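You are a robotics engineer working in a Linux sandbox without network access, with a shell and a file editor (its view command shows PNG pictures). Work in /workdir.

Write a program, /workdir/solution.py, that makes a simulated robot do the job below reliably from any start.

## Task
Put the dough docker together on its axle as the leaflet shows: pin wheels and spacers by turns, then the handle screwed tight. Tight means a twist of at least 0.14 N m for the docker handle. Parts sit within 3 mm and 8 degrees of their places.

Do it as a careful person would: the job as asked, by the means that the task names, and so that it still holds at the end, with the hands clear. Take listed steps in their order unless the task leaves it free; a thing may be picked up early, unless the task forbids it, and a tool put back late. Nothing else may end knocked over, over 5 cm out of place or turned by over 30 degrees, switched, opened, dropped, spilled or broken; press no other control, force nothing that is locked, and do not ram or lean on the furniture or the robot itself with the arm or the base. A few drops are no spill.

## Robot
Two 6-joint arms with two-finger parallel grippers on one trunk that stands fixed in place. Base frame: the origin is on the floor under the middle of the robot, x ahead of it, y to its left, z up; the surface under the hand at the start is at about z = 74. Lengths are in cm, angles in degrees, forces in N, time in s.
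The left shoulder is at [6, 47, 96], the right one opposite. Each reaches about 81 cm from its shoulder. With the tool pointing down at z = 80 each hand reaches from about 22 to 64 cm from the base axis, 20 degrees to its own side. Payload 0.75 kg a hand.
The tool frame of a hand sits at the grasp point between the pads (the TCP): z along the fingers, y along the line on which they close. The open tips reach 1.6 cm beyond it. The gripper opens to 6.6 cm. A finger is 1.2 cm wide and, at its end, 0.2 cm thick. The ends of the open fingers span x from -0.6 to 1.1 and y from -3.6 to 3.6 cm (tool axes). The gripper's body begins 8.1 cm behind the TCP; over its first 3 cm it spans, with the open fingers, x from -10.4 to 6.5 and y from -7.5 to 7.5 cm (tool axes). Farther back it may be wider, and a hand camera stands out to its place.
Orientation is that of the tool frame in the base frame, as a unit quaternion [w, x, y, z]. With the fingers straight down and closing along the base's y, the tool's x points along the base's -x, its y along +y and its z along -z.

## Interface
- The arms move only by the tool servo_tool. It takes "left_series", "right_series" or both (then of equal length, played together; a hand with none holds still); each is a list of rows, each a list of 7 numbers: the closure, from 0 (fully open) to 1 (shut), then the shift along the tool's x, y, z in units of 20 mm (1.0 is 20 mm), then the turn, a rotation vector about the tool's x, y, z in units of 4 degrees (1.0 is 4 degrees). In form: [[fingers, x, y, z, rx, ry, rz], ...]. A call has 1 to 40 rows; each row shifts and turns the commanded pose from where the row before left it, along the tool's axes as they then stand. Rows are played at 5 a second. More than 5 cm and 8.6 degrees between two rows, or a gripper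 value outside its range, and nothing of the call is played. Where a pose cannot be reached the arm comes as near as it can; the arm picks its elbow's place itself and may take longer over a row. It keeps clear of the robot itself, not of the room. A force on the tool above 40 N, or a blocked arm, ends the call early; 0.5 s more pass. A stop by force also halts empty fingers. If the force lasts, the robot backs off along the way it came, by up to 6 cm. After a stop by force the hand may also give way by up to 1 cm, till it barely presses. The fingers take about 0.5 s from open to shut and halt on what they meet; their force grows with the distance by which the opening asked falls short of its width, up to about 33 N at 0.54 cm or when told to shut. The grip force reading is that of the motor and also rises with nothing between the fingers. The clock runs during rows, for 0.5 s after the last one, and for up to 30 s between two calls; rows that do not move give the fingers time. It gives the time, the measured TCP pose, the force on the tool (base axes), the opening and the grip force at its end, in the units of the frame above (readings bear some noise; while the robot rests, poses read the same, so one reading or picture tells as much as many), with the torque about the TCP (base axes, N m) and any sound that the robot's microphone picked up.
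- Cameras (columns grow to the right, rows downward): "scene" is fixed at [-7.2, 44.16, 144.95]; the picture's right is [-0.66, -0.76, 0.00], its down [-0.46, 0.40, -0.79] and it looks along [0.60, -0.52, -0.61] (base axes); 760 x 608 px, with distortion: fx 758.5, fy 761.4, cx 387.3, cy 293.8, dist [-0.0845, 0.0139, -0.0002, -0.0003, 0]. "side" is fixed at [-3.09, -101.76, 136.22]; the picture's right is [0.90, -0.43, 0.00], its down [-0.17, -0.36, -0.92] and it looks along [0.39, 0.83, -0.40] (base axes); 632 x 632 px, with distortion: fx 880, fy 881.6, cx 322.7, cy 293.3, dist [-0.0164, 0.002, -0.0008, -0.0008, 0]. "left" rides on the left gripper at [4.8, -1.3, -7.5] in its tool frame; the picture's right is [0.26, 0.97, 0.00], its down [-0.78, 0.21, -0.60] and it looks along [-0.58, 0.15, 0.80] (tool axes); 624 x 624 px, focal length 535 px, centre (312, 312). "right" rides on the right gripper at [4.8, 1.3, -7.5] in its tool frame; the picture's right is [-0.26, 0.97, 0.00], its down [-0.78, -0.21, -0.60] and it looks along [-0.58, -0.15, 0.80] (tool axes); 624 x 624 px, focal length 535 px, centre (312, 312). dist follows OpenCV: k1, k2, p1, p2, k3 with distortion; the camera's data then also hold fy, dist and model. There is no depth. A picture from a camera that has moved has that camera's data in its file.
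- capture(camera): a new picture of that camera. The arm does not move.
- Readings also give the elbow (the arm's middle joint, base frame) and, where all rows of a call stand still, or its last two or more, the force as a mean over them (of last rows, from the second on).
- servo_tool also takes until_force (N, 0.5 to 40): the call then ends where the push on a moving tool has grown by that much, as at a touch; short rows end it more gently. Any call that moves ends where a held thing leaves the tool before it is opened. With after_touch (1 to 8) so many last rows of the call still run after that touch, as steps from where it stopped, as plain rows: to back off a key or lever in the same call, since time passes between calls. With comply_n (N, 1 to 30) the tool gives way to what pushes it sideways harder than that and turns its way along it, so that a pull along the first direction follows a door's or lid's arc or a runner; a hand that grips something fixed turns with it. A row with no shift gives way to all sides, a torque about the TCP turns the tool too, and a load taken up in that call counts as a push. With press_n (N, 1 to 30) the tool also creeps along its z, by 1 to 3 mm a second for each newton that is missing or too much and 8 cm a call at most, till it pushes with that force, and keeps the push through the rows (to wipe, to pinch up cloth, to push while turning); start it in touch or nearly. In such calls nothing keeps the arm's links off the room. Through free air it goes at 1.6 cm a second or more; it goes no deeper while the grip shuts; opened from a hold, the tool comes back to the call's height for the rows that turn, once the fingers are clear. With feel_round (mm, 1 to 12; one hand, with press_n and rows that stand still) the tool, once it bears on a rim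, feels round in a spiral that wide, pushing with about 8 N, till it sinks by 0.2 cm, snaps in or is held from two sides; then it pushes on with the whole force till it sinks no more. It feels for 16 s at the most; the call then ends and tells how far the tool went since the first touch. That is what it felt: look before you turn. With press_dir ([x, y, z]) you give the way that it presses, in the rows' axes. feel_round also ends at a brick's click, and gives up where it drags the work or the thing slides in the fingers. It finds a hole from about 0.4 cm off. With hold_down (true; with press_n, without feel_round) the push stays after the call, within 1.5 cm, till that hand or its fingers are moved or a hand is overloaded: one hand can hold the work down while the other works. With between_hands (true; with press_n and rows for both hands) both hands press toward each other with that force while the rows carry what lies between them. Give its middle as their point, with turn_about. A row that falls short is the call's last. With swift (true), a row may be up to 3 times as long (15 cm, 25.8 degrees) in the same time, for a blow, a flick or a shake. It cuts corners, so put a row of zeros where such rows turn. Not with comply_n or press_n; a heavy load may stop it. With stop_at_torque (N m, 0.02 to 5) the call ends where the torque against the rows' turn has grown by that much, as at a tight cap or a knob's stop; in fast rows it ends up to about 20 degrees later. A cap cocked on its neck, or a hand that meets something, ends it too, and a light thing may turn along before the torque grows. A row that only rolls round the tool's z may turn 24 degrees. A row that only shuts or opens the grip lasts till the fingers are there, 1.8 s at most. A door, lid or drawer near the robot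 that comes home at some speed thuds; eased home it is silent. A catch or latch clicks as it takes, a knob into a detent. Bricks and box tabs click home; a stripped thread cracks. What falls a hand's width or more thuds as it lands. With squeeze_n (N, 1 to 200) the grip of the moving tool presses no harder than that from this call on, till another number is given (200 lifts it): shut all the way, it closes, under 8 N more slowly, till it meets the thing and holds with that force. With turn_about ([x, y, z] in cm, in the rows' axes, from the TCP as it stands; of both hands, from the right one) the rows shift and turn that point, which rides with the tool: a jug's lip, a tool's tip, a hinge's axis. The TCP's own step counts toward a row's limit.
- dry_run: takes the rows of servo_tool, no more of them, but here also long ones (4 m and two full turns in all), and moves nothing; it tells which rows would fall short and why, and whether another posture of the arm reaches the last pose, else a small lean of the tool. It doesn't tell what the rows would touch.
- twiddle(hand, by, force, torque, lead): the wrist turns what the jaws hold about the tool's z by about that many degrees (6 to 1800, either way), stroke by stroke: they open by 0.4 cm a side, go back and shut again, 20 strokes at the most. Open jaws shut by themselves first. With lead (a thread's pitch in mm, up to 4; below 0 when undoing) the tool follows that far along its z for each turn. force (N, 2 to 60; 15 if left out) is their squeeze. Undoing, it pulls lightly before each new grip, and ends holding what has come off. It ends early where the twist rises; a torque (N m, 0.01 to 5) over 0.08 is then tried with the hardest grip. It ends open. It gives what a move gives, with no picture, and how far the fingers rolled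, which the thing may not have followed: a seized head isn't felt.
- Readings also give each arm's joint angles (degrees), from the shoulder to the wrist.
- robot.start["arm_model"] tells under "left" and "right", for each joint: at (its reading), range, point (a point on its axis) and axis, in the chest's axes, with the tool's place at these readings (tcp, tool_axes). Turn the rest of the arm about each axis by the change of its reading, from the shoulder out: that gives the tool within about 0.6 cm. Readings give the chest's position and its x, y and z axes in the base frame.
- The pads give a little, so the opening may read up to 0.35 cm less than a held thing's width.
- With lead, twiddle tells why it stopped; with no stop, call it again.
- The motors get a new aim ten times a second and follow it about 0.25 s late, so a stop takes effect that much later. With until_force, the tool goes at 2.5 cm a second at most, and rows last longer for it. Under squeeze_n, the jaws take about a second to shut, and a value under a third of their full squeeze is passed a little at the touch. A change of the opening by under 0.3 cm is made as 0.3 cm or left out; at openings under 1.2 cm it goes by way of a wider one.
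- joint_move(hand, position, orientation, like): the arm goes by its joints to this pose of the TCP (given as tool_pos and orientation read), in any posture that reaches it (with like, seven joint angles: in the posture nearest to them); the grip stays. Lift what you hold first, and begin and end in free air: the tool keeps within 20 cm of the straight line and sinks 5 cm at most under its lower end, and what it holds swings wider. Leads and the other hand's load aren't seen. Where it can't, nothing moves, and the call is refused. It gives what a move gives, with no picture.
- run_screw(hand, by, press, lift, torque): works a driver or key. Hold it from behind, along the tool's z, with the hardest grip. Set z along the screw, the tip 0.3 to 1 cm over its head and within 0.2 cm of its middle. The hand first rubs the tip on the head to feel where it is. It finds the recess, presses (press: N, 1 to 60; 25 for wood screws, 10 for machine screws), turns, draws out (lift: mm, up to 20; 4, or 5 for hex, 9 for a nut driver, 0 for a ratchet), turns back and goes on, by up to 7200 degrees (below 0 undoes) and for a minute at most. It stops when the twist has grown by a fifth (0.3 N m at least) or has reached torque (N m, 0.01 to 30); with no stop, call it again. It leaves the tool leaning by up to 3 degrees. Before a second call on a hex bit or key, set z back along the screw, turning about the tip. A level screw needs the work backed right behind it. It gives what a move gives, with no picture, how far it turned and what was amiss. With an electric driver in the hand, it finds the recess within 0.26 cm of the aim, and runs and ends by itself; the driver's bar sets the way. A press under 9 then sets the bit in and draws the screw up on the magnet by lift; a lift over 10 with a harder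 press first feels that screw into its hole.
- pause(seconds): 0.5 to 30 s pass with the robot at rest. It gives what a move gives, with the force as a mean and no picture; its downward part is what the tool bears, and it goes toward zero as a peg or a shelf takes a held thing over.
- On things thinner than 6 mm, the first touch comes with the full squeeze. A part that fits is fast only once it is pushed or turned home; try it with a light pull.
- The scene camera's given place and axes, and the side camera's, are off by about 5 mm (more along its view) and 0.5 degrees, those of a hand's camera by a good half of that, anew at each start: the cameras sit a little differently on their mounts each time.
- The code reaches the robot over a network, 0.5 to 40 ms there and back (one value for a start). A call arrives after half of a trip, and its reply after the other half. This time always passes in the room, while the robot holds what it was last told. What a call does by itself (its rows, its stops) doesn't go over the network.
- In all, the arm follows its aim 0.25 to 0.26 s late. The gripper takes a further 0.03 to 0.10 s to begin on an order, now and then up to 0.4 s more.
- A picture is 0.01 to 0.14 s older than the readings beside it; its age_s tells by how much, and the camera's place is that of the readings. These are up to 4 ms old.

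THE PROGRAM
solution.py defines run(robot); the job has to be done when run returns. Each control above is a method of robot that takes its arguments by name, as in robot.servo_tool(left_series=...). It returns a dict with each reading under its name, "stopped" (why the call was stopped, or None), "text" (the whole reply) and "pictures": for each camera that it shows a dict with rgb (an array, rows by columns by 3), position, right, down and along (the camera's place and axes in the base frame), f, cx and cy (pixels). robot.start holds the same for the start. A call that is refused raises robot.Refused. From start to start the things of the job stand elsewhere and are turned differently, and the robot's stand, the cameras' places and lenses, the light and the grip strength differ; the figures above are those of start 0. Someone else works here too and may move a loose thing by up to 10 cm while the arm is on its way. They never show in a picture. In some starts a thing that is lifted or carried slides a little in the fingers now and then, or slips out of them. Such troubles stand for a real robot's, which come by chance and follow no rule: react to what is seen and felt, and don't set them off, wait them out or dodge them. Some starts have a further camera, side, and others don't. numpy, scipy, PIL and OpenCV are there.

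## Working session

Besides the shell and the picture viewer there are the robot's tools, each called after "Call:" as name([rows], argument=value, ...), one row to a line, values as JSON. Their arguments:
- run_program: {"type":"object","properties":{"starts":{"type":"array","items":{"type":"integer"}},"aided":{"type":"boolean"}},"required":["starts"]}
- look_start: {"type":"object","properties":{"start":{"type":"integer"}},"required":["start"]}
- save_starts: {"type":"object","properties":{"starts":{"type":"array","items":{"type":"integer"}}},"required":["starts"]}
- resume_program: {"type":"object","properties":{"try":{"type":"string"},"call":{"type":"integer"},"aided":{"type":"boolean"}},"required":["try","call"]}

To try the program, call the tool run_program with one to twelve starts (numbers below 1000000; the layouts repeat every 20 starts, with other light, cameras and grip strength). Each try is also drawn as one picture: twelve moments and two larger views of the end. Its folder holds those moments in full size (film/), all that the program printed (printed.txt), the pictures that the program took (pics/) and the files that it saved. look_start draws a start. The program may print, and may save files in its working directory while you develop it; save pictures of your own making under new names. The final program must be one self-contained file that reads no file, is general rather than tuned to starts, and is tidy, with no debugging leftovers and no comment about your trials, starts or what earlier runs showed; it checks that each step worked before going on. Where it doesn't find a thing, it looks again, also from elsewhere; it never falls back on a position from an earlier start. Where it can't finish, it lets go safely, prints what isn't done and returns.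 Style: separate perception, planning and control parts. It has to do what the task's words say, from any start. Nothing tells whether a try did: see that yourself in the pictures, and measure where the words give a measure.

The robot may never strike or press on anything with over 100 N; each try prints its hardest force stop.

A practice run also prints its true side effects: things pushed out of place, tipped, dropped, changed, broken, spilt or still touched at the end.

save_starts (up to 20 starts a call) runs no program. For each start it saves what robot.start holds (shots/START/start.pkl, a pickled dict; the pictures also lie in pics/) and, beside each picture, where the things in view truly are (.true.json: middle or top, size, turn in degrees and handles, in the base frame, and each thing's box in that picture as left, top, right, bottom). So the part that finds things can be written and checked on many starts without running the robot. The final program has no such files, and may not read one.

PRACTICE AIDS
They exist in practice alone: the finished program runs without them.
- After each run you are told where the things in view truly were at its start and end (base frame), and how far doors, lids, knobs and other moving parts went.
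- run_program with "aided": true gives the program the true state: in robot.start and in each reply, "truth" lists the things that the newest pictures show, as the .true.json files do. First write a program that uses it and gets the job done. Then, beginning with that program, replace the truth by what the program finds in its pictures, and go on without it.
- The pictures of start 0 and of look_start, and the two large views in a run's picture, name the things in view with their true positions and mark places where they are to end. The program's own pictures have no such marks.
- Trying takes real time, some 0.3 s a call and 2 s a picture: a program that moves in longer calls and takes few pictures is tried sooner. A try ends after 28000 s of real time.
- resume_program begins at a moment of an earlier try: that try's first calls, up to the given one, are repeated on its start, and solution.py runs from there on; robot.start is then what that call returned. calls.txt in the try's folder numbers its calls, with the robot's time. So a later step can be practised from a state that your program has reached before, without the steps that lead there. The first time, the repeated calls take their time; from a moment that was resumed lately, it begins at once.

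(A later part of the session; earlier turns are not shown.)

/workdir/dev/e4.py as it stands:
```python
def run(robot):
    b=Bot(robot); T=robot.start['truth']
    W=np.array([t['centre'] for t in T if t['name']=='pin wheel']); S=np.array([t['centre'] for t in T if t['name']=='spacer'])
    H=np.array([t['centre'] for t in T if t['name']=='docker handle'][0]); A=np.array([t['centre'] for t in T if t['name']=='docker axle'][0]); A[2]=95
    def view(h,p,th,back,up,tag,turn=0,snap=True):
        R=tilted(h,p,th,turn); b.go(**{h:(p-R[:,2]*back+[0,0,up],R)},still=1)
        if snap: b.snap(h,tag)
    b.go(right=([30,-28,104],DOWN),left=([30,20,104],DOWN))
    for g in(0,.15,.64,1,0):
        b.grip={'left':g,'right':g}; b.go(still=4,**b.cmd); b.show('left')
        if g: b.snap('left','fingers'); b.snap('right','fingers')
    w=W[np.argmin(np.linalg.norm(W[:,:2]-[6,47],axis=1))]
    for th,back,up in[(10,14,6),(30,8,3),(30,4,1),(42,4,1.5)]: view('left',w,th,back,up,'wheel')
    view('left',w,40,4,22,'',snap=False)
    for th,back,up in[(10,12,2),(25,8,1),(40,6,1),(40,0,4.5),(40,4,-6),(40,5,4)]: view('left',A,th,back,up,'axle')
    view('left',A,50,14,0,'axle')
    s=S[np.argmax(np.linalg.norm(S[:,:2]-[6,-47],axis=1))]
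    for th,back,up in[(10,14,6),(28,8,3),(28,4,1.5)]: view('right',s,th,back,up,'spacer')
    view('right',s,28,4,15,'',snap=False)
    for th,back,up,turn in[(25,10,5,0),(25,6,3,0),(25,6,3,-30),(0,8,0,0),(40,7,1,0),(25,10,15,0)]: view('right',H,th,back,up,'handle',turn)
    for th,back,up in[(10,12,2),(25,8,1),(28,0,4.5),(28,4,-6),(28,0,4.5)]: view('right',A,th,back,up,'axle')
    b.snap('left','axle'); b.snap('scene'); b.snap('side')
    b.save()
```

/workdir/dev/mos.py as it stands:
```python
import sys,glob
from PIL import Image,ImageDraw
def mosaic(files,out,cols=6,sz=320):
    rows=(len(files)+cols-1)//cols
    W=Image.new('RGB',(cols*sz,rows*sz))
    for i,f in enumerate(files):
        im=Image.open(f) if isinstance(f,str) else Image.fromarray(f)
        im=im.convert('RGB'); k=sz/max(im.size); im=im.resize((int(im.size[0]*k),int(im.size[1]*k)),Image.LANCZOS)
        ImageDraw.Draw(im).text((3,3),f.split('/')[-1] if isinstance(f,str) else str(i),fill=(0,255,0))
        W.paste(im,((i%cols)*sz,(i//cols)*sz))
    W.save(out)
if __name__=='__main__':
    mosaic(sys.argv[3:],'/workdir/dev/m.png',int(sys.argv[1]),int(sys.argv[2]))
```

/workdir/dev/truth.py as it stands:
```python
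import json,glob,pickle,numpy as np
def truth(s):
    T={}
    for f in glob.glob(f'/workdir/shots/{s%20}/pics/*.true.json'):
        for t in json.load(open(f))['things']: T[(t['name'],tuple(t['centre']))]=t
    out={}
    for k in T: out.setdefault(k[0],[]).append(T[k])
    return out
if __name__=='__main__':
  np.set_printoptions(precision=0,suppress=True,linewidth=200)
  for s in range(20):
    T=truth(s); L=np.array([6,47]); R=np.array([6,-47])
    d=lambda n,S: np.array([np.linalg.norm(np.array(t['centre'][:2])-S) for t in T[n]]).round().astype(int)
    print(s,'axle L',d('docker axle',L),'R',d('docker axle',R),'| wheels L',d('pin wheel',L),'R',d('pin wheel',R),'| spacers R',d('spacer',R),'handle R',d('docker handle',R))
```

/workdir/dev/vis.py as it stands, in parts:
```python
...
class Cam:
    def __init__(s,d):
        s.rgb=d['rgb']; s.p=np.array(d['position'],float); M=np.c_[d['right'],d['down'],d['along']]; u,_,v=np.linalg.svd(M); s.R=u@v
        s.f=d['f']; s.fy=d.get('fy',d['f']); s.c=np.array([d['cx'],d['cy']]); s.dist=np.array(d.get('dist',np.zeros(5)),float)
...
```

View /workdir/dev/z.png

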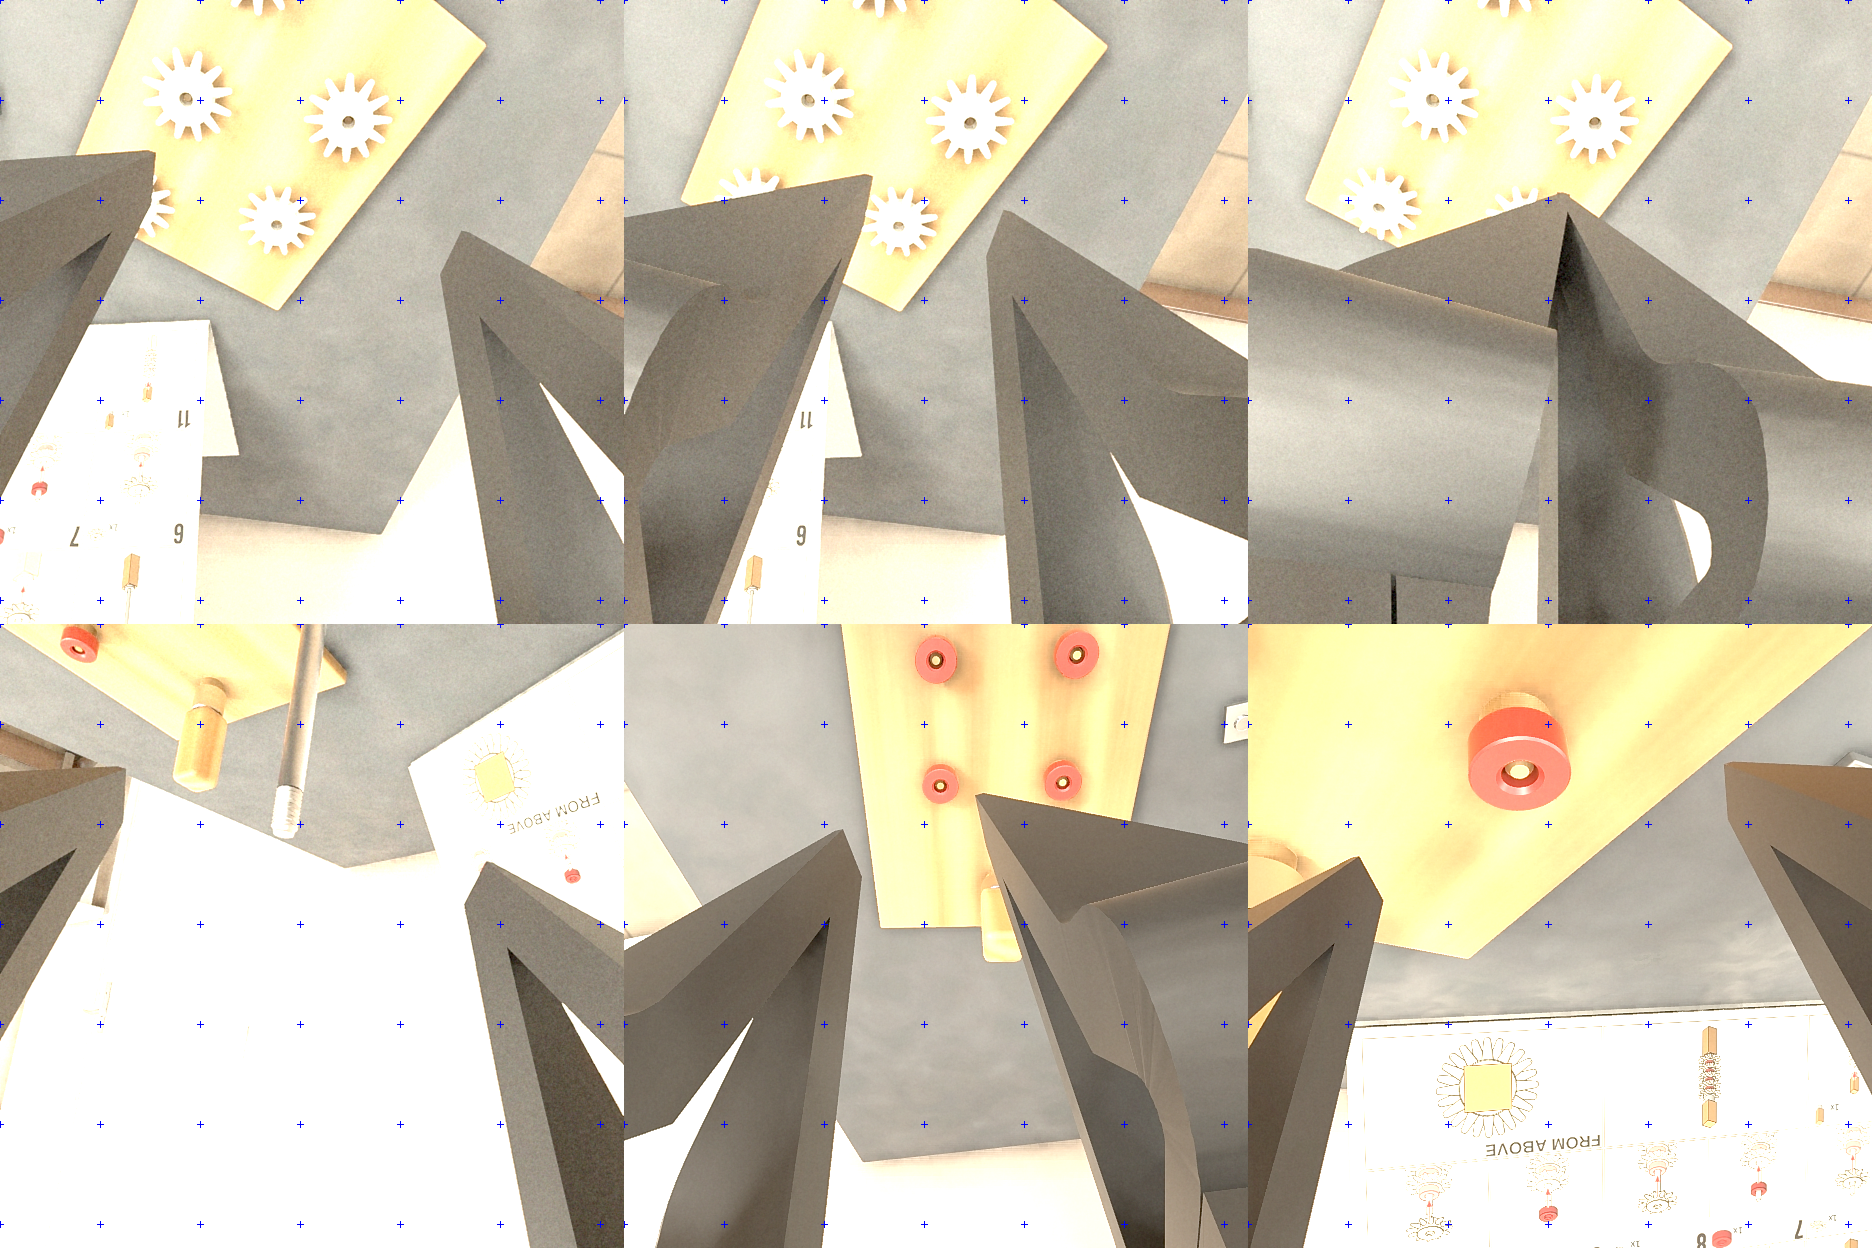

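```bash
mkdir -p /workdir/src; cd /workdir; cat > src/a_geometry.py <<'E'
"""Assembles the dough docker: five pin wheels and four spacers by turns, then the handle.

The file has five parts: geometry, perception (outline fitting and a filter that learns the arms'
errors), planning (grasp choice and paths), control (arm and gripper motion) and the job itself.
Lengths are in cm and angles in degrees; poses are 4 x 4 matrices.
"""
import itertools
from dataclasses import dataclass

import cv2
import numpy as np
from scipy import ndimage
from scipy.spatial import ConvexHull

# ======================================================================================
# Geometry
# ======================================================================================

UP = np.array([0.0, 0.0, 1.0])
DEG = np.pi / 180
HANDS = ("left", "right")


def norm(v):
    return float(np.linalg.norm(v))


def unit(v):
    v = np.asarray(v, float)
    return v / np.maximum(np.linalg.norm(v, axis=-1, keepdims=True), 1e-12)


def wrap(angle, period=360.0):
    return (angle + period / 2) % period - period / 2


def rotation(vector):
    return cv2.Rodrigues(np.asarray(vector, float) * DEG)[0]


def rotation_vector(matrix):
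    matrix = matrix[:3, :3]
    skew = (matrix - matrix.T)[[2, 0, 1], [1, 2, 0]] / 2
    if np.trace(matrix) > 0:
        return unit(skew) * np.arctan2(norm(skew), (np.trace(matrix) - 1) / 2) / DEG
    return cv2.Rodrigues(np.ascontiguousarray(matrix))[0].ravel() / DEG


def nearest_rotation(matrix):
    u, _, vt = np.linalg.svd(matrix)
    return u @ vt


def turn_between(a, b):
    """The shortest rotation vector that takes direction a to direction b."""
    axis = np.cross(a, b)
    return unit(axis) * np.arctan2(norm(axis), np.dot(a, b)) / DEG


def make_pose(position=(0, 0, 0), axes=np.eye(3)):
    pose = np.eye(4)
    pose[:3, :3], pose[:3, 3] = axes, position
    return pose


def upright(position, yaw=0.0):
    return make_pose(position, rotation(UP * yaw))


def inverse(pose):
    return make_pose(-pose[:3, :3].T @ pose[:3, 3], pose[:3, :3].T)


def apply(pose, points):
    return np.asarray(points, float) @ pose[:3, :3].T + pose[:3, 3]


def nudged(pose, shift=(0, 0, 0), turn=(0, 0, 0)):
    """The pose shifted, and turned about its own origin, along the axes of its parent frame."""
    return make_pose(pose[:3, 3] + shift, rotation(turn) @ pose[:3, :3])


def difference(a, b):
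    """The shift and turn (six numbers) that nudge pose b to pose a."""
    return np.r_[a[:3, 3] - b[:3, 3], rotation_vector(a[:3, :3] @ b[:3, :3].T)]


def bearing(vector):
    return float(np.arctan2(vector[1], vector[0]) / DEG)


def lean(pose):
    return norm(turn_between(pose[:3, 2], UP))


def jacobian(function, size, step=1e-3):
    base = function(np.zeros(size))
    return base, np.array([function(d) - base for d in np.eye(size) * step]).T / step


class Chain:
    """Forward and inverse kinematics of one arm, in the terms of its own readings."""

    def __init__(self, model, chest):
        self.used = [i for i, axis in enumerate(model["axis"]) if norm(axis) > 0.5]
        self.zero = np.array(model["at"])[self.used]
        self.limits = np.array(model["range"])[self.used]
        self.points = apply(chest, model["point"])[self.used]
        self.axes = unit(np.array(model["axis"])[self.used] @ chest[:3, :3].T)
        self.tool = chest @ make_pose(model["tcp"], nearest_rotation(np.array(model["tool_axes"]).T))
        self.shoulder = self.points[1]

    def frames(self, joints):
        """The tool's pose, and a point on each joint's axis with the axis' direction."""
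        axes, origin = np.eye(3), np.zeros(3)
        points, directions = [], []
        for point, axis, angle in zip(self.points, self.axes, joints - self.zero):
            points.append(axes @ point + origin)
            directions.append(axes @ axis)
            axes = axes @ rotation(axis * angle)
            origin = points[-1] - axes @ point
        return make_pose(origin, axes) @ self.tool, np.array(points), np.array(directions)

    def forward(self, joints):
        return self.frames(joints)[0]

    def solve(self, pose, seed):
        """Joint angles near the seed that reach the pose, or None."""
        joints = np.array(seed, float)
        for _ in range(40):
            tool, points, directions = self.frames(joints)
            error = difference(pose, tool)
            if np.abs(error).max() < 1e-3:
                return joints
            slope = np.vstack([np.cross(directions, tool[:3, 3] - points).T * DEG, directions.T])
            step = np.linalg.solve(slope.T @ slope + 1e-6 * np.eye(6), slope.T @ error)
            joints += step * min(1.0, 20 / np.abs(step).max())
        return None


E
cat > src/b_shapes.py <<'E'
# ======================================================================================
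# Perception: shapes
# ======================================================================================


class Solid:
    """A convex body, given by points on its surface."""

    def __init__(self, points):
        hull = ConvexHull(points)
        self.points = hull.points[hull.vertices]
        self.planes = np.unique(hull.equations.round(5), axis=0)

    def silhouette(self, eye):
        """The closed line round the body as seen from the eye, running clockwise in a picture."""
        rays = self.points - eye
        along = unit(unit(rays).mean(axis=0))
        right = unit(np.cross(np.eye(3)[np.argmin(np.abs(along))], along))
        flat = rays @ np.c_[right, np.cross(along, right)] / np.maximum(rays @ along, 0.1)[:, None]
        order = cv2.convexHull((1000 * flat).astype(np.float32), returnPoints=False).ravel()
        return self.points[np.r_[order, order[0]]]

    def hides(self, points, eye, margin):
        """Which of the points lie in or behind the body, grown by the margin."""
        at_point = points @ self.planes[:, :3].T + self.planes[:, 3] - margin
        at_eye = self.planes[:, :3] @ eye + self.planes[:, 3] - margin
        crossing = at_point / (at_point - at_eye + 1e-12)
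        enter = np.where(at_point > 0, np.where(at_eye > 0, 2.0, crossing), 0.0).max(axis=1)
        leave = np.where((at_point <= 0) & (at_eye > 0), crossing, 1.0).min(axis=1)
        return enter < leave


@dataclass
class Shape:
    """Convex bodies whose silhouettes show in a picture, and further sharp lines on them."""
    solids: list
    creases: tuple = ()


def ring(radius, z, count=48):
    angles = np.linspace(0, 2 * np.pi, count + 1)
    return np.c_[radius * np.cos(angles), radius * np.sin(angles), np.full(count + 1, z)]


def lathed(profile, count=48):
    return np.vstack([ring(radius, z, count)[1:] for radius, z in profile])


def rectangle(half_x, half_y, z):
    return np.array([[1, 1, 1], [-1, 1, 1], [-1, -1, 1], [1, -1, 1], [1, 1, 1]]) * [half_x, half_y, z]


def block(half_x, half_y, low, high):
    return np.vstack([rectangle(half_x, half_y, low), rectangle(half_x, half_y, high)])


def rounded_block(half, low, high, radius):
    ball = lathed([(np.cos(a), np.sin(a)) for a in np.linspace(-np.pi / 2, np.pi / 2, 9)], 16)
    corners = block(half - radius, half - radius, low + radius, high - radius)
    return (corners[:, None] + radius * ball).reshape(-1, 3)


def wheel_shape(hub=1.6, face=1.55, bore=0.44, root=0.32, end=0.17):
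    pin = lathed([(root, hub - 0.05), (end, 2.72), (end - 0.07, 2.8)], 12) @ rotation([0, 90, 0]).T
    pins = [Solid(pin @ rotation(UP * yaw).T) for yaw in range(0, 360, 30)]
    body = Solid(lathed([(face, -0.7), (hub, -0.65), (hub, 0.65), (face, 0.7)]))
    return Shape([body] + pins, (ring(face, 0.7), ring(bore, 0.62)))


def spacer_shape(face=1.15, bore=0.44):
    body = Solid(lathed([(face, -0.5), (1.2, -0.45), (1.2, 0.45), (face, 0.5)]))
    return Shape([body], (ring(1.2, 0.45), ring(bore, 0.42)))


def finger_shape(side, near=0.85, far=-0.35, far_slope=0.3, near_slope=0.3, thick_slope=0.25):
    """One finger in the tool's axes, with its gripping face at y = 0."""
    corners = [(x, side * y, 1.6 - back)
               for back in (0.0, 7.0)
               for x in (near + near_slope * back, far - far_slope * back)
               for y in (0.0, 0.17 + thick_slope * back)]
    return Shape([Solid(np.array(corners))])


E
cat > src/c_outline.py <<'E'
# ======================================================================================
# Perception: fitting shapes to the edges in a picture
# ======================================================================================


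def sample(image, pixels):
    pixels = np.asarray(pixels, np.float32)
    return cv2.remap(image, pixels[..., 0], pixels[..., 1], cv2.INTER_LINEAR)


class Picture:
    """A camera's picture with its lens, its stated pose and the edges in it."""

    def __init__(self, data):
        self.rgb = np.asarray(data["rgb"], np.float32)
        self.size = np.array(self.rgb.shape[1::-1])
        self.stated = make_pose(data["position"], nearest_rotation(np.c_[data["right"], data["down"], data["along"]]))
        self.focal = np.array([data["f"], data.get("fy", data["f"])])
        self.centre = np.array([data["cx"], data["cy"]]) - 0.5
        self.radial = np.array(data.get("dist", (0, 0)), float)[:2]
        self.screens = []   # (shape, pose in the camera's frame) of what stands in front of all else
        self.smooth = cv2.GaussianBlur(self.rgb, (0, 0), 0.9)
        gx = cv2.Sobel(self.smooth, cv2.CV_32F, 1, 0, scale=1 / 8)
        gy = cv2.Sobel(self.smooth, cv2.CV_32F, 0, 1, scale=1 / 8)
        self.tensor = np.dstack([(gx * gx).mean(2), (gx * gy).mean(2), (gy * gy).mean(2)])
        xx, xy, yy = self.tensor.transpose(2, 0, 1)
        self.grain = float(np.sqrt(np.median(xx + yy))) + 0.3
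        around = cv2.GaussianBlur(xx + yy, (0, 0), 2.0)
        self.directions = np.dstack([xx - yy, 2 * xy]) / (0.6 * (xx + yy + around) + 4 * self.grain ** 2)[..., None]

    def project(self, points):
        flat = points[..., :2] / np.maximum(points[..., 2:], 0.5)
        r2 = np.minimum((flat ** 2).sum(-1, keepdims=True), 1.5)
        return flat * (1 + self.radial[0] * r2 + self.radial[1] * r2 ** 2) * self.focal + self.centre

    def contains(self, pixels, border=3):
        return ((pixels >= border) & (pixels <= self.size - 1 - border)).all(axis=-1)

    def shows(self, points):
        """Which points (camera frame) are within the picture and behind none of its screens."""
        seen = self.contains(self.project(points)) & (points[:, 2] > 1)
        for shape, pose in self.screens:
            back = inverse(pose)
            for solid in shape.solids:
                seen[seen] = ~solid.hides(apply(back, points[seen]), back[:3, 3], 0.06)
        return seen


class Outline:
    """Points along the lines of a shape that a picture would show at a pose in the camera's frame."""

    def __init__(self, picture, shape, pose, count=500):
        self.picture = picture
        eye = inverse(pose)[:3, 3]
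        lines = [solid.silhouette(eye) for solid in shape.solids] + list(shape.creases)
        starts = np.vstack([line[:-1] for line in lines])
        steps = np.vstack([np.diff(line, axis=0) for line in lines])
        line_of = np.concatenate([np.full(len(line) - 1, i) for i, line in enumerate(lines)])
        lengths = np.linalg.norm(unit(starts + steps - eye) - unit(starts - eye), axis=1) * picture.focal[0] + 1e-9
        ends = np.cumsum(lengths)
        marks = np.arange(0.5, ends[-1], max(2.0, ends[-1] / count))
        piece = np.searchsorted(ends, marks)
        points = starts[piece] + steps[piece] * (1 - (ends[piece] - marks) / lengths[piece])[:, None]
        seen = np.ones(len(points), bool)
        for solid in shape.solids:
            seen[seen] = ~solid.hides(points[seen], eye, -0.015)
        own = seen.sum()
        seen[seen] = picture.shows(apply(pose, points[seen]))
        self.share = seen.sum() / max(own, 1)
        self.points, self.tangents = points[seen], unit(steps[piece][seen])
        self.line = line_of[piece][seen]
        self.outer = self.line < len(shape.solids)

    def pixels(self, pose):
        """Where the points fall, and the lines' normals there (outward on silhouettes)."""
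        at = self.picture.project(apply(pose, self.points))
        along = unit(self.picture.project(apply(pose, self.points + 0.01 * self.tangents)) - at)
        return at, np.c_[along[:, 1], -along[:, 0]]

    def agreement(self, pose, shifts=np.zeros((1, 2))):
        """For each shift in the picture and each point, how well an edge there runs along the line."""
        at, normals = self.pixels(pose)
        doubled = np.c_[normals[:, 0] ** 2 - normals[:, 1] ** 2, 2 * normals[:, 0] * normals[:, 1]]
        found = sample(self.picture.directions, at + shifts[:, None])
        return np.einsum("spk,pk->sp", found, doubled.astype(np.float32))

    def edges(self, pose, reach):
        """The likeliest edge on each point's normal: its place, the normal and a weight."""
        at, normals = self.pixels(pose)
        offsets = np.arange(-reach - 0.5, reach + 0.6, 0.5)
        xx, xy, yy = sample(self.picture.tensor, at[:, None] + normals[:, None] * offsets[:, None]).transpose(2, 0, 1)
        nx, ny = normals[:, :1], normals[:, 1:]
        across = np.maximum(xx * nx * nx + 2 * xy * nx * ny + yy * ny * ny, 1e-6)
        strength = ndimage.gaussian_filter1d(np.sqrt(across), 0.8, axis=1)
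        quality = (across / (xx + yy + 1e-6)) ** 3 * strength / (strength + 5 * self.picture.grain)
        peaks = (strength[:, 1:-1] > strength[:, :-2]) & (strength[:, 1:-1] >= strength[:, 2:])
        merit = peaks * (quality * np.exp(-(offsets / reach) ** 2))[:, 1:-1]
        rows, best = np.arange(len(at)), merit.argmax(axis=1) + 1
        before, peak, after = (strength[rows, best + k] for k in (-1, 0, 1))
        fine = np.clip(0.25 * (after - before) / np.maximum(2 * peak - before - after, 1e-6), -0.25, 0.25)
        return at + normals * (offsets[best] + fine)[:, None], normals, quality[rows, best] * (merit.max(axis=1) > 0)


@dataclass
class Fit:
    """A shape's pose in the camera's frame. The edges alone ask that root @ nudge + rest be zero."""
    pose: np.ndarray
    score: float = 0.0
    share: float = 0.0
    root: np.ndarray = None
    rest: np.ndarray = None


def slide(picture, shape, pose, reach):
    """The best place for a shape within so many pixels of a pose, with its turn kept."""
    outline = Outline(picture, shape, pose, 250)
    if len(outline.points) < 12:
        return Fit(pose)
    span = np.arange(-int(reach / 2), int(reach / 2) + 1) * 2.0
    shifts = np.stack(np.meshgrid(span, span), -1).reshape(-1, 2)
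    scores = outline.agreement(pose, shifts).mean(axis=1)
    depth = apply(pose, outline.points)[:, 2].mean()
    shift = np.r_[shifts[scores.argmax()] / picture.focal * depth, 0]
    return Fit(nudged(pose, shift), float(scores.max()), outline.share)


def refine(picture, shape, pose, expected, spread, reaches=(6, 4, 2.5, 2)):
    """Draws a shape's outline onto the nearest edges; the pose is held to the expected one by its covariance."""
    stiffness = np.zeros((7, 7))
    stiffness[:6, :6], stiffness[6, 6] = np.linalg.inv(spread), 1 / 0.3 ** 2
    for reach in reaches:
        outline = Outline(picture, shape, pose)
        if len(outline.points) < 20:
            return Fit(pose)
        edges, normals, quality = outline.edges(pose, reach)
        swell = 0.0     # silhouettes may seem some tenths of a pixel too fat or too thin
        for _ in range(4):
            def gaps(d):
                return ((picture.project(apply(nudged(pose, d[:3], d[3:]), outline.points)) - edges) * normals).sum(1)
            gap, slope = jacobian(gaps, 6)
            slope = np.c_[slope, outline.outer]
            weight = quality / (1 + ((gap + swell * outline.outer) / (0.3 * reach)) ** 2) ** 2 / (0.5 * reach) ** 2
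            hessian, gradient = slope.T @ (slope * weight[:, None]), slope.T @ (weight * gap)
            step = -np.linalg.solve(hessian + stiffness, gradient + stiffness @ np.r_[difference(pose, expected), 0])
            pose, swell = nudged(pose, step[:3], step[3:6]), step[6]
    gradient += hessian[:, :6] @ step[:6]
    coupling = hessian[:6, 6] / (hessian[6, 6] + stiffness[6, 6])
    root = np.linalg.cholesky(hessian[:6, :6] - np.outer(coupling, hessian[6, :6]) + 1e-6 * np.eye(6)).T
    rest = np.linalg.solve(root.T, gradient[:6] - coupling * gradient[6])
    return Fit(pose, float(outline.agreement(pose).mean()), outline.share, root, rest)


def spread_of(shift, turn):
    return np.diag(np.r_[np.ones(3) * shift, np.ones(3) * turn] ** 2)


def locate(picture, shape, guesses, reach, spread, tries=3):
    """The best fit of a shape from among several guessed poses."""
    rough = sorted(((slide(picture, shape, guess, reach), guess) for guess in guesses), key=lambda r: -r[0].score)
    return max((refine(picture, shape, fit.pose, guess, spread) for fit, guess in rough[:tries]),
               key=lambda fit: fit.score)


E
cat > dev/lib.py <<'E'
import glob,pickle,sys,time
sys.path.insert(0,'/workdir/dev')
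exec(compile(''.join(open(f).read() for f in sorted(glob.glob('/workdir/src/*.py'))),'/workdir/dev/all.py','exec'))
open('/workdir/dev/all.py','w').write(''.join(open(f).read() for f in sorted(glob.glob('/workdir/src/*.py'))))
from truth import truth
from mos import mosaic
np.set_printoptions(precision=2,suppress=True,linewidth=220)
from scipy.spatial.transform import Rotation as Rot
def toolpose(r,h):
    q=r[h+'_orientation']; return make_pose(r[h+'_tool_pos'],Rot.from_quat([*q[1:],q[0]]).as_matrix())
def draw(pic,items,k=2,crop=True,pad=25):
    im=cv2.resize(pic.rgb.astype(np.uint8),None,fx=k,fy=k,interpolation=cv2.INTER_CUBIC); P=[]
    for sh,pose in items:
        o=Outline(pic,sh,pose)
        if len(o.points)==0: continue
        at,n=o.pixels(pose); a=o.agreement(pose)[0]; P.append(at)
        for p,s,nn in zip(at,a,n):
            q=((p+.5)*k-.5); cv2.circle(im,tuple(np.round(q*16).astype(int)),14,(0,255,0) if s>.4 else (0,0,255),-1,cv2.LINE_AA,4)
    if crop and P:
        P=np.vstack(P); c=(P.min(0)+P.max(0))/2; r=(P.max(0)-P.min(0)).max()/2+pad; lo=np.maximum(c-r,0)*k; hi=(c+r)*k
        im=im[int(lo[1]):int(hi[1]),int(lo[0]):int(hi[0])]
    return np.ascontiguousarray(im)
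E
cat > dev/f1.py <<'E'
from lib import *
from scipy.optimize import least_squares
L=pickle.load(open('/workdir/runs/005_start3/log.pkl','rb'))
M={}
for h in HANDS:
    Ms=[inverse(toolpose(e['last'],h))@Picture(e['reply']['pictures'][h]).stated for e in L['log'] if e['cam']==h]; M[h]=np.mean(Ms,0); M[h][:3,:3]=nearest_rotation(M[h][:3,:3])
    with np.printoptions(precision=4): print(M[h])
pic=Picture(L['log'][0]['reply']['pictures']['left'])
D=[(5.6,-1,(155,152),(152,204),(0,490),(0,161)),(5.6,1,(463,231),(440,275),(498,624),(624,314)),(2.4,-1,(248,176),(240,225),(93,624),(0,218)),(2.4,1,(380,210),(362,257),(388,624),(624,359)),(6.6,-1,(126,144),(123,198),(0,420),(0,146)),(6.6,1,(486,237),(464,282),(530,624),(624,307))]
def f(x):
    C=inverse(nudged(M['left'],x[:3],x[3:6])); near,far,fs,ns,ts,dy=x[6:]; out=[]
    P=lambda *p: pic.project(apply(C,p))
    def dl(a,b,p): t=unit(b-a); return t[0]*(p[1]-a[1])-t[1]*(p[0]-a[0])
    for w,s,a,b,c,d in D:
        y=s*(w/2+dy)
        out+=[*(P(near,y,1.6)-a),*(P(far,y,1.6)-b),dl(P(far,y,1.6),P(far-fs,y,.6),c),dl(P(near,y+s*.17,1.6),P(near+ns,y+s*(.17+ts),.6),d)]
    return np.r_[out,x[:3]/.3,x[3:6]/.3]
r=least_squares(f,[0]*6+[.85,-.35,.3,.3,.25,0]); print(r.x,r.fun)
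E
cd dev; python3 f1.py
```

```text
[[ 0.2552 -0.7754 -0.5776  4.7681]
 [ 0.9669  0.2046  0.1525 -1.2117]
 [-0.0001 -0.5974  0.8019 -7.4138]
 [ 0.      0.      0.      1.    ]]
[[-0.2563 -0.7753 -0.5773  4.8005]
 [ 0.9666 -0.2052 -0.1535  1.3299]
 [ 0.0005 -0.5974  0.802  -7.4957]
 [ 0.      0.      0.      1.    ]]
[-0.    0.42 -0.92  2.11 -0.15  0.35  0.45 -0.68  0.12  0.29  0.2   0.32] [  1.29   0.39  -0.19   0.91   0.91  -3.23  -1.69  -0.31  -0.04   0.43   1.73  -1.88  -9.37  -2.47 -10.64  -1.11   9.15   0.41   7.15   1.65   7.68   1.23 -10.6   -0.26   3.92   1.62   4.01   0.84  -5.07   0.02  -2.04
  -0.5   -2.55  -1.31   5.27  -0.05  -0.     1.39  -3.05   7.04  -0.49   1.15]
```

```bash
cd /workdir/dev; sed -i 's/near,far,fs,ns,ts,dy=x\[6:\]/near,far,fs,ns,ts,dy,fl=x[6:]/; s/P(far-fs,y,.6)/P(far-fs,y+s*fl,.6)/; s/.3,.3,.25,0\]/.3,.3,.25,0,0]/' f1.py; cat >> f1.py <<'E'
for s in range(4):
    d=pickle.load(open(f'/workdir/shots/{s}/start.pkl','rb'))
    print([(inverse(toolpose(d,h))@Picture(d['pictures'][h]).stated)[:3,3] for h in HANDS])
print(np.array([(inverse(toolpose(e['last'],'left'))@Picture(e['reply']['pictures']['left']).stated)[:3,3] for e in L['log'] if e['cam']=='left']).T)
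E
python3 f1.py | tail -n +9
```

```text
[ 0.    0.14  0.15  0.28 -0.03 -0.35  0.94 -0.07  0.35  0.22  0.39  0.01  0.1 ] [ 1.24  0.31 -1.    1.24  2.91 -1.51 -0.82 -0.66  0.39 -0.36 -0.07 -2.43  1.12 -0.   -1.46  1.23 -0.73  0.62  0.52 -0.48  0.86 -0.96 -0.66  1.67  0.18  0.64 -0.27  0.46 -3.01  0.72  0.88 -0.36 -0.11 -1.73  0.4  -0.41
  0.    0.45  0.5   0.93 -0.09 -1.16]
[array([ 4.9 , -1.3 , -7.44]), array([ 4.8 ,  1.26, -7.48])]
[array([ 4.8 , -1.34, -7.44]), array([ 4.8 ,  1.31, -7.49])]
[array([ 4.77, -1.2 , -7.45]), array([ 4.87,  1.29, -7.51])]
[array([ 4.7 , -1.27, -7.45]), array([ 4.8 ,  1.3 , -7.51])]
[[ 4.72  4.71  4.72  4.73  4.81  4.77  4.78  4.77  4.76  4.79  4.78  4.79  4.76  4.8   4.84]
 [-1.26 -1.27 -1.28 -1.18 -1.18 -1.2  -1.17 -1.22 -1.2  -1.21 -1.21 -1.19 -1.18 -1.2  -1.21]
 [-7.47 -7.48 -7.46 -7.4  -7.41 -7.38 -7.4  -7.4  -7.39 -7.42 -7.4  -7.41 -7.41 -7.4  -7.38]]
```

```bash
cd /workdir/dev; cat > f2.py <<'E'
from lib import *
from scipy.optimize import least_squares
def nominal(h):
    s=-1 if h=='left' else 1
    return make_pose([4.8,1.3*s,-7.5],nearest_rotation(np.array([[-.256*s,-.7753,-.5774],[.9667,-.205*s,-.153*s],[0,-.5974,.802]])))
def lines(g,w):
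    near,far,fs,ns,ts,fl,th=g; out=[]
    for s in(-1,1):
        y=w/2
        out+=[np.array([[near,s*y,1.6],[far,s*y,1.6]]),np.array([[far,s*y,1.6],[far-4*fs,s*(y+4*fl),-2.4]]),np.array([[near,s*(y+th),1.6],[near+3*ns,s*(y+th+3*ts),-1.4]])]
    return out
data=[]
for s in range(20):
    d=pickle.load(open(f'/workdir/shots/{s}/start.pkl','rb'))
    for h in HANDS: data.append(((s,h),Picture(d['pictures'][h]),d[h+'_width']))
L=pickle.load(open('/workdir/runs/005_start3/log.pkl','rb'))
for e in L['log'][:4]: data.append(((3,e['cam']),Picture(e['reply']['pictures'][e['cam']]),e['last'][e['cam']+'_width']))
g=np.array([.94,-.07,.35,.22,.39,.1,.17]); keys=sorted({k for k,_,_ in data})
for it in range(3):
    obs=[];X={}; sc=[]
    for k,pic,w in data:
        N=inverse(nominal(k[1])); sh=Shape([],lines(g,w))
        fit=locate(pic,sh,[nudged(N,[0,0,dz]) for dz in np.arange(-.9,.91,.1)],50,spread_of(.4,.4)); sc.append(fit.score)
        o=Outline(pic,sh,fit.pose); e,n,q=o.edges(fit.pose,3); ln=np.array(sh.creases)[o.line]; t=np.linalg.norm(o.points-ln[:,0],axis=1)/np.linalg.norm(ln[:,1]-ln[:,0],axis=1)
        obs.append((k,pic,w,o.line,t,e,n,q)); X[k]=difference(inverse(fit.pose),nominal(k[1]))
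    def f(x):
        out=[]; D=x[7:].reshape(-1,6)
        for k,pic,w,li,t,e,n,q in obs:
            d=D[keys.index(k)]; C=inverse(nudged(nominal(k[1]),d[:3],d[3:])); ln=np.array(lines(x[:7],w))[li]
            out.append(((pic.project(apply(C,ln[:,0]+t[:,None]*(ln[:,1]-ln[:,0])))-e)*n).sum(1)*np.sqrt(q)/.7)
        return np.r_[np.concatenate(out),(D/[.3,.3,.3,.3,.3,.3]).ravel()]
    r=least_squares(f,np.r_[g,np.concatenate([X[k] for k in keys])],loss='soft_l1',max_nfev=6); g=r.x[:7]; D=r.x[7:].reshape(-1,6)
    with np.printoptions(precision=3): print(g,np.median(abs(r.fun)),np.mean(sc),np.min(sc),D.mean(0),D.std(0),abs(D).max(0))
print(np.array(sc))
E
time python3 f2.py
```

```text
[ 0.926 -0.065  0.353  0.212  0.423  0.099  0.204] 0.12111935534496357 1.0752755376425656 0.9819248914718628 [ 0.201 -0.033  0.066  0.033 -0.306 -0.015] [0.251 0.166 0.223 0.238 0.162 0.294] [0.676 0.421 0.65  0.591 0.579 0.568]
[ 0.728 -0.253  0.347  0.209  0.408  0.093  0.244] 0.10161460982287279 1.0830515419895 0.9925972819328308 [-0.034 -0.033  0.027  0.035  0.051 -0.012] [0.25  0.171 0.225 0.215 0.162 0.186] [0.689 0.471 0.612 0.544 0.298 0.408]
[ 0.748 -0.236  0.351  0.208  0.416  0.096  0.231] 0.09986779700971025 1.084089149128307 0.9952622652053833 [-0.01  -0.033  0.036  0.033 -0.017 -0.013] [0.251 0.167 0.225 0.196 0.162 0.213] [0.67  0.457 0.619 0.483 0.305 0.46 ]
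[1.07 1.12 1.07 1.04 1.04 1.03 1.06 1.13 1.1  1.14 1.12 1.11 1.12 1.06 1.1  1.04 1.08 1.07 1.1  1.1  1.08 1.05 1.06 1.07 1.14 1.06 1.08 1.05 1.09 1.1  1.09 1.1  1.12 1.1  1.1  1.11 1.06 1.07 1.09 1.   1.06 1.14 1.06
 1.13]
real	0m58.767s
user	1m6.852s
sys	0m1.724s
```

```bash
cd /workdir; python3 - <<'E'
s=open('src/b_shapes.py').read()
s=s[:s.index('def finger_shape')]+'''def handle_shape(low=-2.2, radius=0.45, nut=1.1):
    wood = Solid(rounded_block(1.3, low, 3.8, radius))
    return Shape([wood, Solid(lathed([(nut, -3.8), (nut, low)]))])


def axle_shape(length=12.0):
    """The axle, with its origin at the middle of the tip."""
    rod = Solid(lathed([(0.4, -length), (0.4, -1.3), (0.385, -0.2), (0.31, 0.0)], 32))
    collar = Solid(lathed([(1.15, -length - 0.3), (1.15, -length)]))
    grip = Solid(rounded_block(1.3, -length - 3.3, -length - 0.3, 0.45))
    return Shape([rod, collar, grip], (ring(0.31, 0.0), ring(0.4, -1.35), ring(1.15, -length)))


def finger_corners(side, width, back):
    """A finger's cross-section so far behind its end, in the tool's axes: two inner, two outer corners."""
    inner, outer = width / 2 + 0.096 * back, width / 2 + 0.231 + 0.416 * back
    return np.array([[0.255 + sign * (0.493 + spread * back), side * y, 1.6 - back]
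                     for y, spread in ((inner, 0.351), (outer, 0.208)) for sign in (1, -1)])


def fingers_shape(width):
    return Shape([Solid(np.vstack([finger_corners(side, width, back) for back in (0, 7.5)])) for side in (-1, 1)])


def finger_edges(width):
    """The edges of the fingers that stand out against the background in the hand's own camera."""
    lines = []
    for side in (-1, 1):
        end, root = finger_corners(side, width, 0), finger_corners(side, width, 3.5)
        lines += [np.array(line) for line in (end[:2], (end[1], root[1]), (end[2], root[2]))]
    return Shape([], tuple(lines))


'''
open('src/b_shapes.py','w').write(s)
E
cd dev; cat >> lib.py <<'E'
def nominal(h):
    s=-1 if h=='left' else 1
    return make_pose([4.8,1.3*s,-7.5],nearest_rotation(np.array([[-.256*s,-.7753,-.5774],[.9667,-.205*s,-.153*s],[0,-.5974,.802]])))
def mount_of(start,h):
    N=inverse(nominal(h))
    return inverse(locate(Picture(start['pictures'][h]),finger_edges(start[h+'_width']),[nudged(N,[0,0,dz]) for dz in np.arange(-.9,.91,.1)],50,spread_of(.3,.3)).pose)
E
cat > g1.py <<'E'
from lib import *
L=pickle.load(open('/workdir/runs/005_start3/log.pkl','rb')); T=truth(3); M={h:mount_of(L['start'],h) for h in HANDS}
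SH={'wheel':wheel_shape(),'spacer':spacer_shape(),'handle':handle_shape(),'axle':axle_shape()}
NM={'wheel':'pin wheel','spacer':'spacer','handle':'docker handle','axle':'docker axle'}
ims=[]
for i,kind in[(8,'wheel'),(9,'wheel'),(19,'spacer'),(24,'handle'),(25,'handle'),(13,'handle'),(13,'axle'),(27,'axle'),(29,'axle')]:
    e=L['log'][i]; h=e['cam']; pic=Picture(e['reply']['pictures'][h]); C=inverse(pic.stated@inverse(nominal(h))@M[h]); pic.screens=[(fingers_shape(6.6),inverse(M[h]))]
    G=[C@upright([*t['centre'][:2],95 if kind=='axle' else t['centre'][2]],t['yaw']) for t in T[NM[kind]]]
    G=min([g for g in G if abs(g[0,3])<.45*g[2,3] and (abs(g[1,3])<.6*g[2,3] or kind=='axle')],key=lambda g:g[2,3])
    t0=time.time()
    fit=locate(pic,SH[kind],[nudged(G,G[:3,3]*k)@upright([0,0,0],y) for k in np.arange(-.09,.1,.03) for y in(-3,0,3)],50,spread_of(1,3))
    o=Outline(pic,SH[kind],fit.pose); ed,n,q=o.edges(fit.pose,4); gap=((ed-o.pixels(fit.pose)[0])*n).sum(1)*fit.pose[2,3]/535
    print(i,kind,'%.2f t %.2f'%(fit.score,time.time()-t0),fit.pose[:3,3],difference(fit.pose,G),np.array([np.median(gap[o.line==l])*10 for l in np.unique(o.line)]))
    ims.append(draw(pic,[(SH[kind],fit.pose)],3))
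mosaic(ims,'m.png',3,620)
E
python3 g1.py
```

```text
8 wheel 0.75 t 0.31 [ 0.59 -3.86 12.34] [ 0.69 -0.    0.02  0.16  2.32 -2.79] [ 0.04  0.09  0.12  0.08  0.19  0.1   0.09  0.16  0.11  0.19  0.19  0.24  0.12 -0.05]
9 wheel 0.48 t 0.27 [ 0.91 -4.83 11.32] [ 0.8   0.14 -0.24 -0.7   0.82 -1.95] [-0.01  0.48 -0.58 -0.32 -0.03 -0.03 -0.01 -0.22 -0.02 -0.53 -0.27 -0.14  0.29 -0.  ]
19 spacer 1.08 t 0.25 [-0.97 -4.13 12.7 ] [-0.35  0.23 -0.05 -0.1   3.32  0.35] [-0.02 -0.  ]
24 handle 0.80 t 0.24 [-1.2  -5.13 14.44] [-0.52  0.29  0.32 -2.88 -3.72  2.66] [0.03 0.15]
25 handle 0.81 t 0.24 [-1.24 -5.4  14.5 ] [-0.44  0.25  0.29 -3.04 -3.36  2.7 ] [ 0.02 -0.2 ]
13 handle 0.73 t 0.18 [ -7.86 -15.82  37.71] [ 0.56 -0.04  1.    0.69  1.1  -1.29] [-0.07  1.6 ]
13 axle 0.91 t 0.14 [-0.31 -3.38 12.5 ] [ 0.47 -0.12  0.14  1.21 -0.35 -2.47] [-0.02  0.02 -0.02]
27 axle 0.50 t 0.26 [-0.23  7.29  8.92] [-0.49 -0.37 -0.6  -0.92  4.58 -0.62] [-0.02  0.07 -0.25 -0.01]
29 axle 0.37 t 0.25 [ 0.14 11.69  4.01] [-0.56 -0.45 -0.19  0.44  2.14  0.39] [0.05 0.03 0.   0.01]
```

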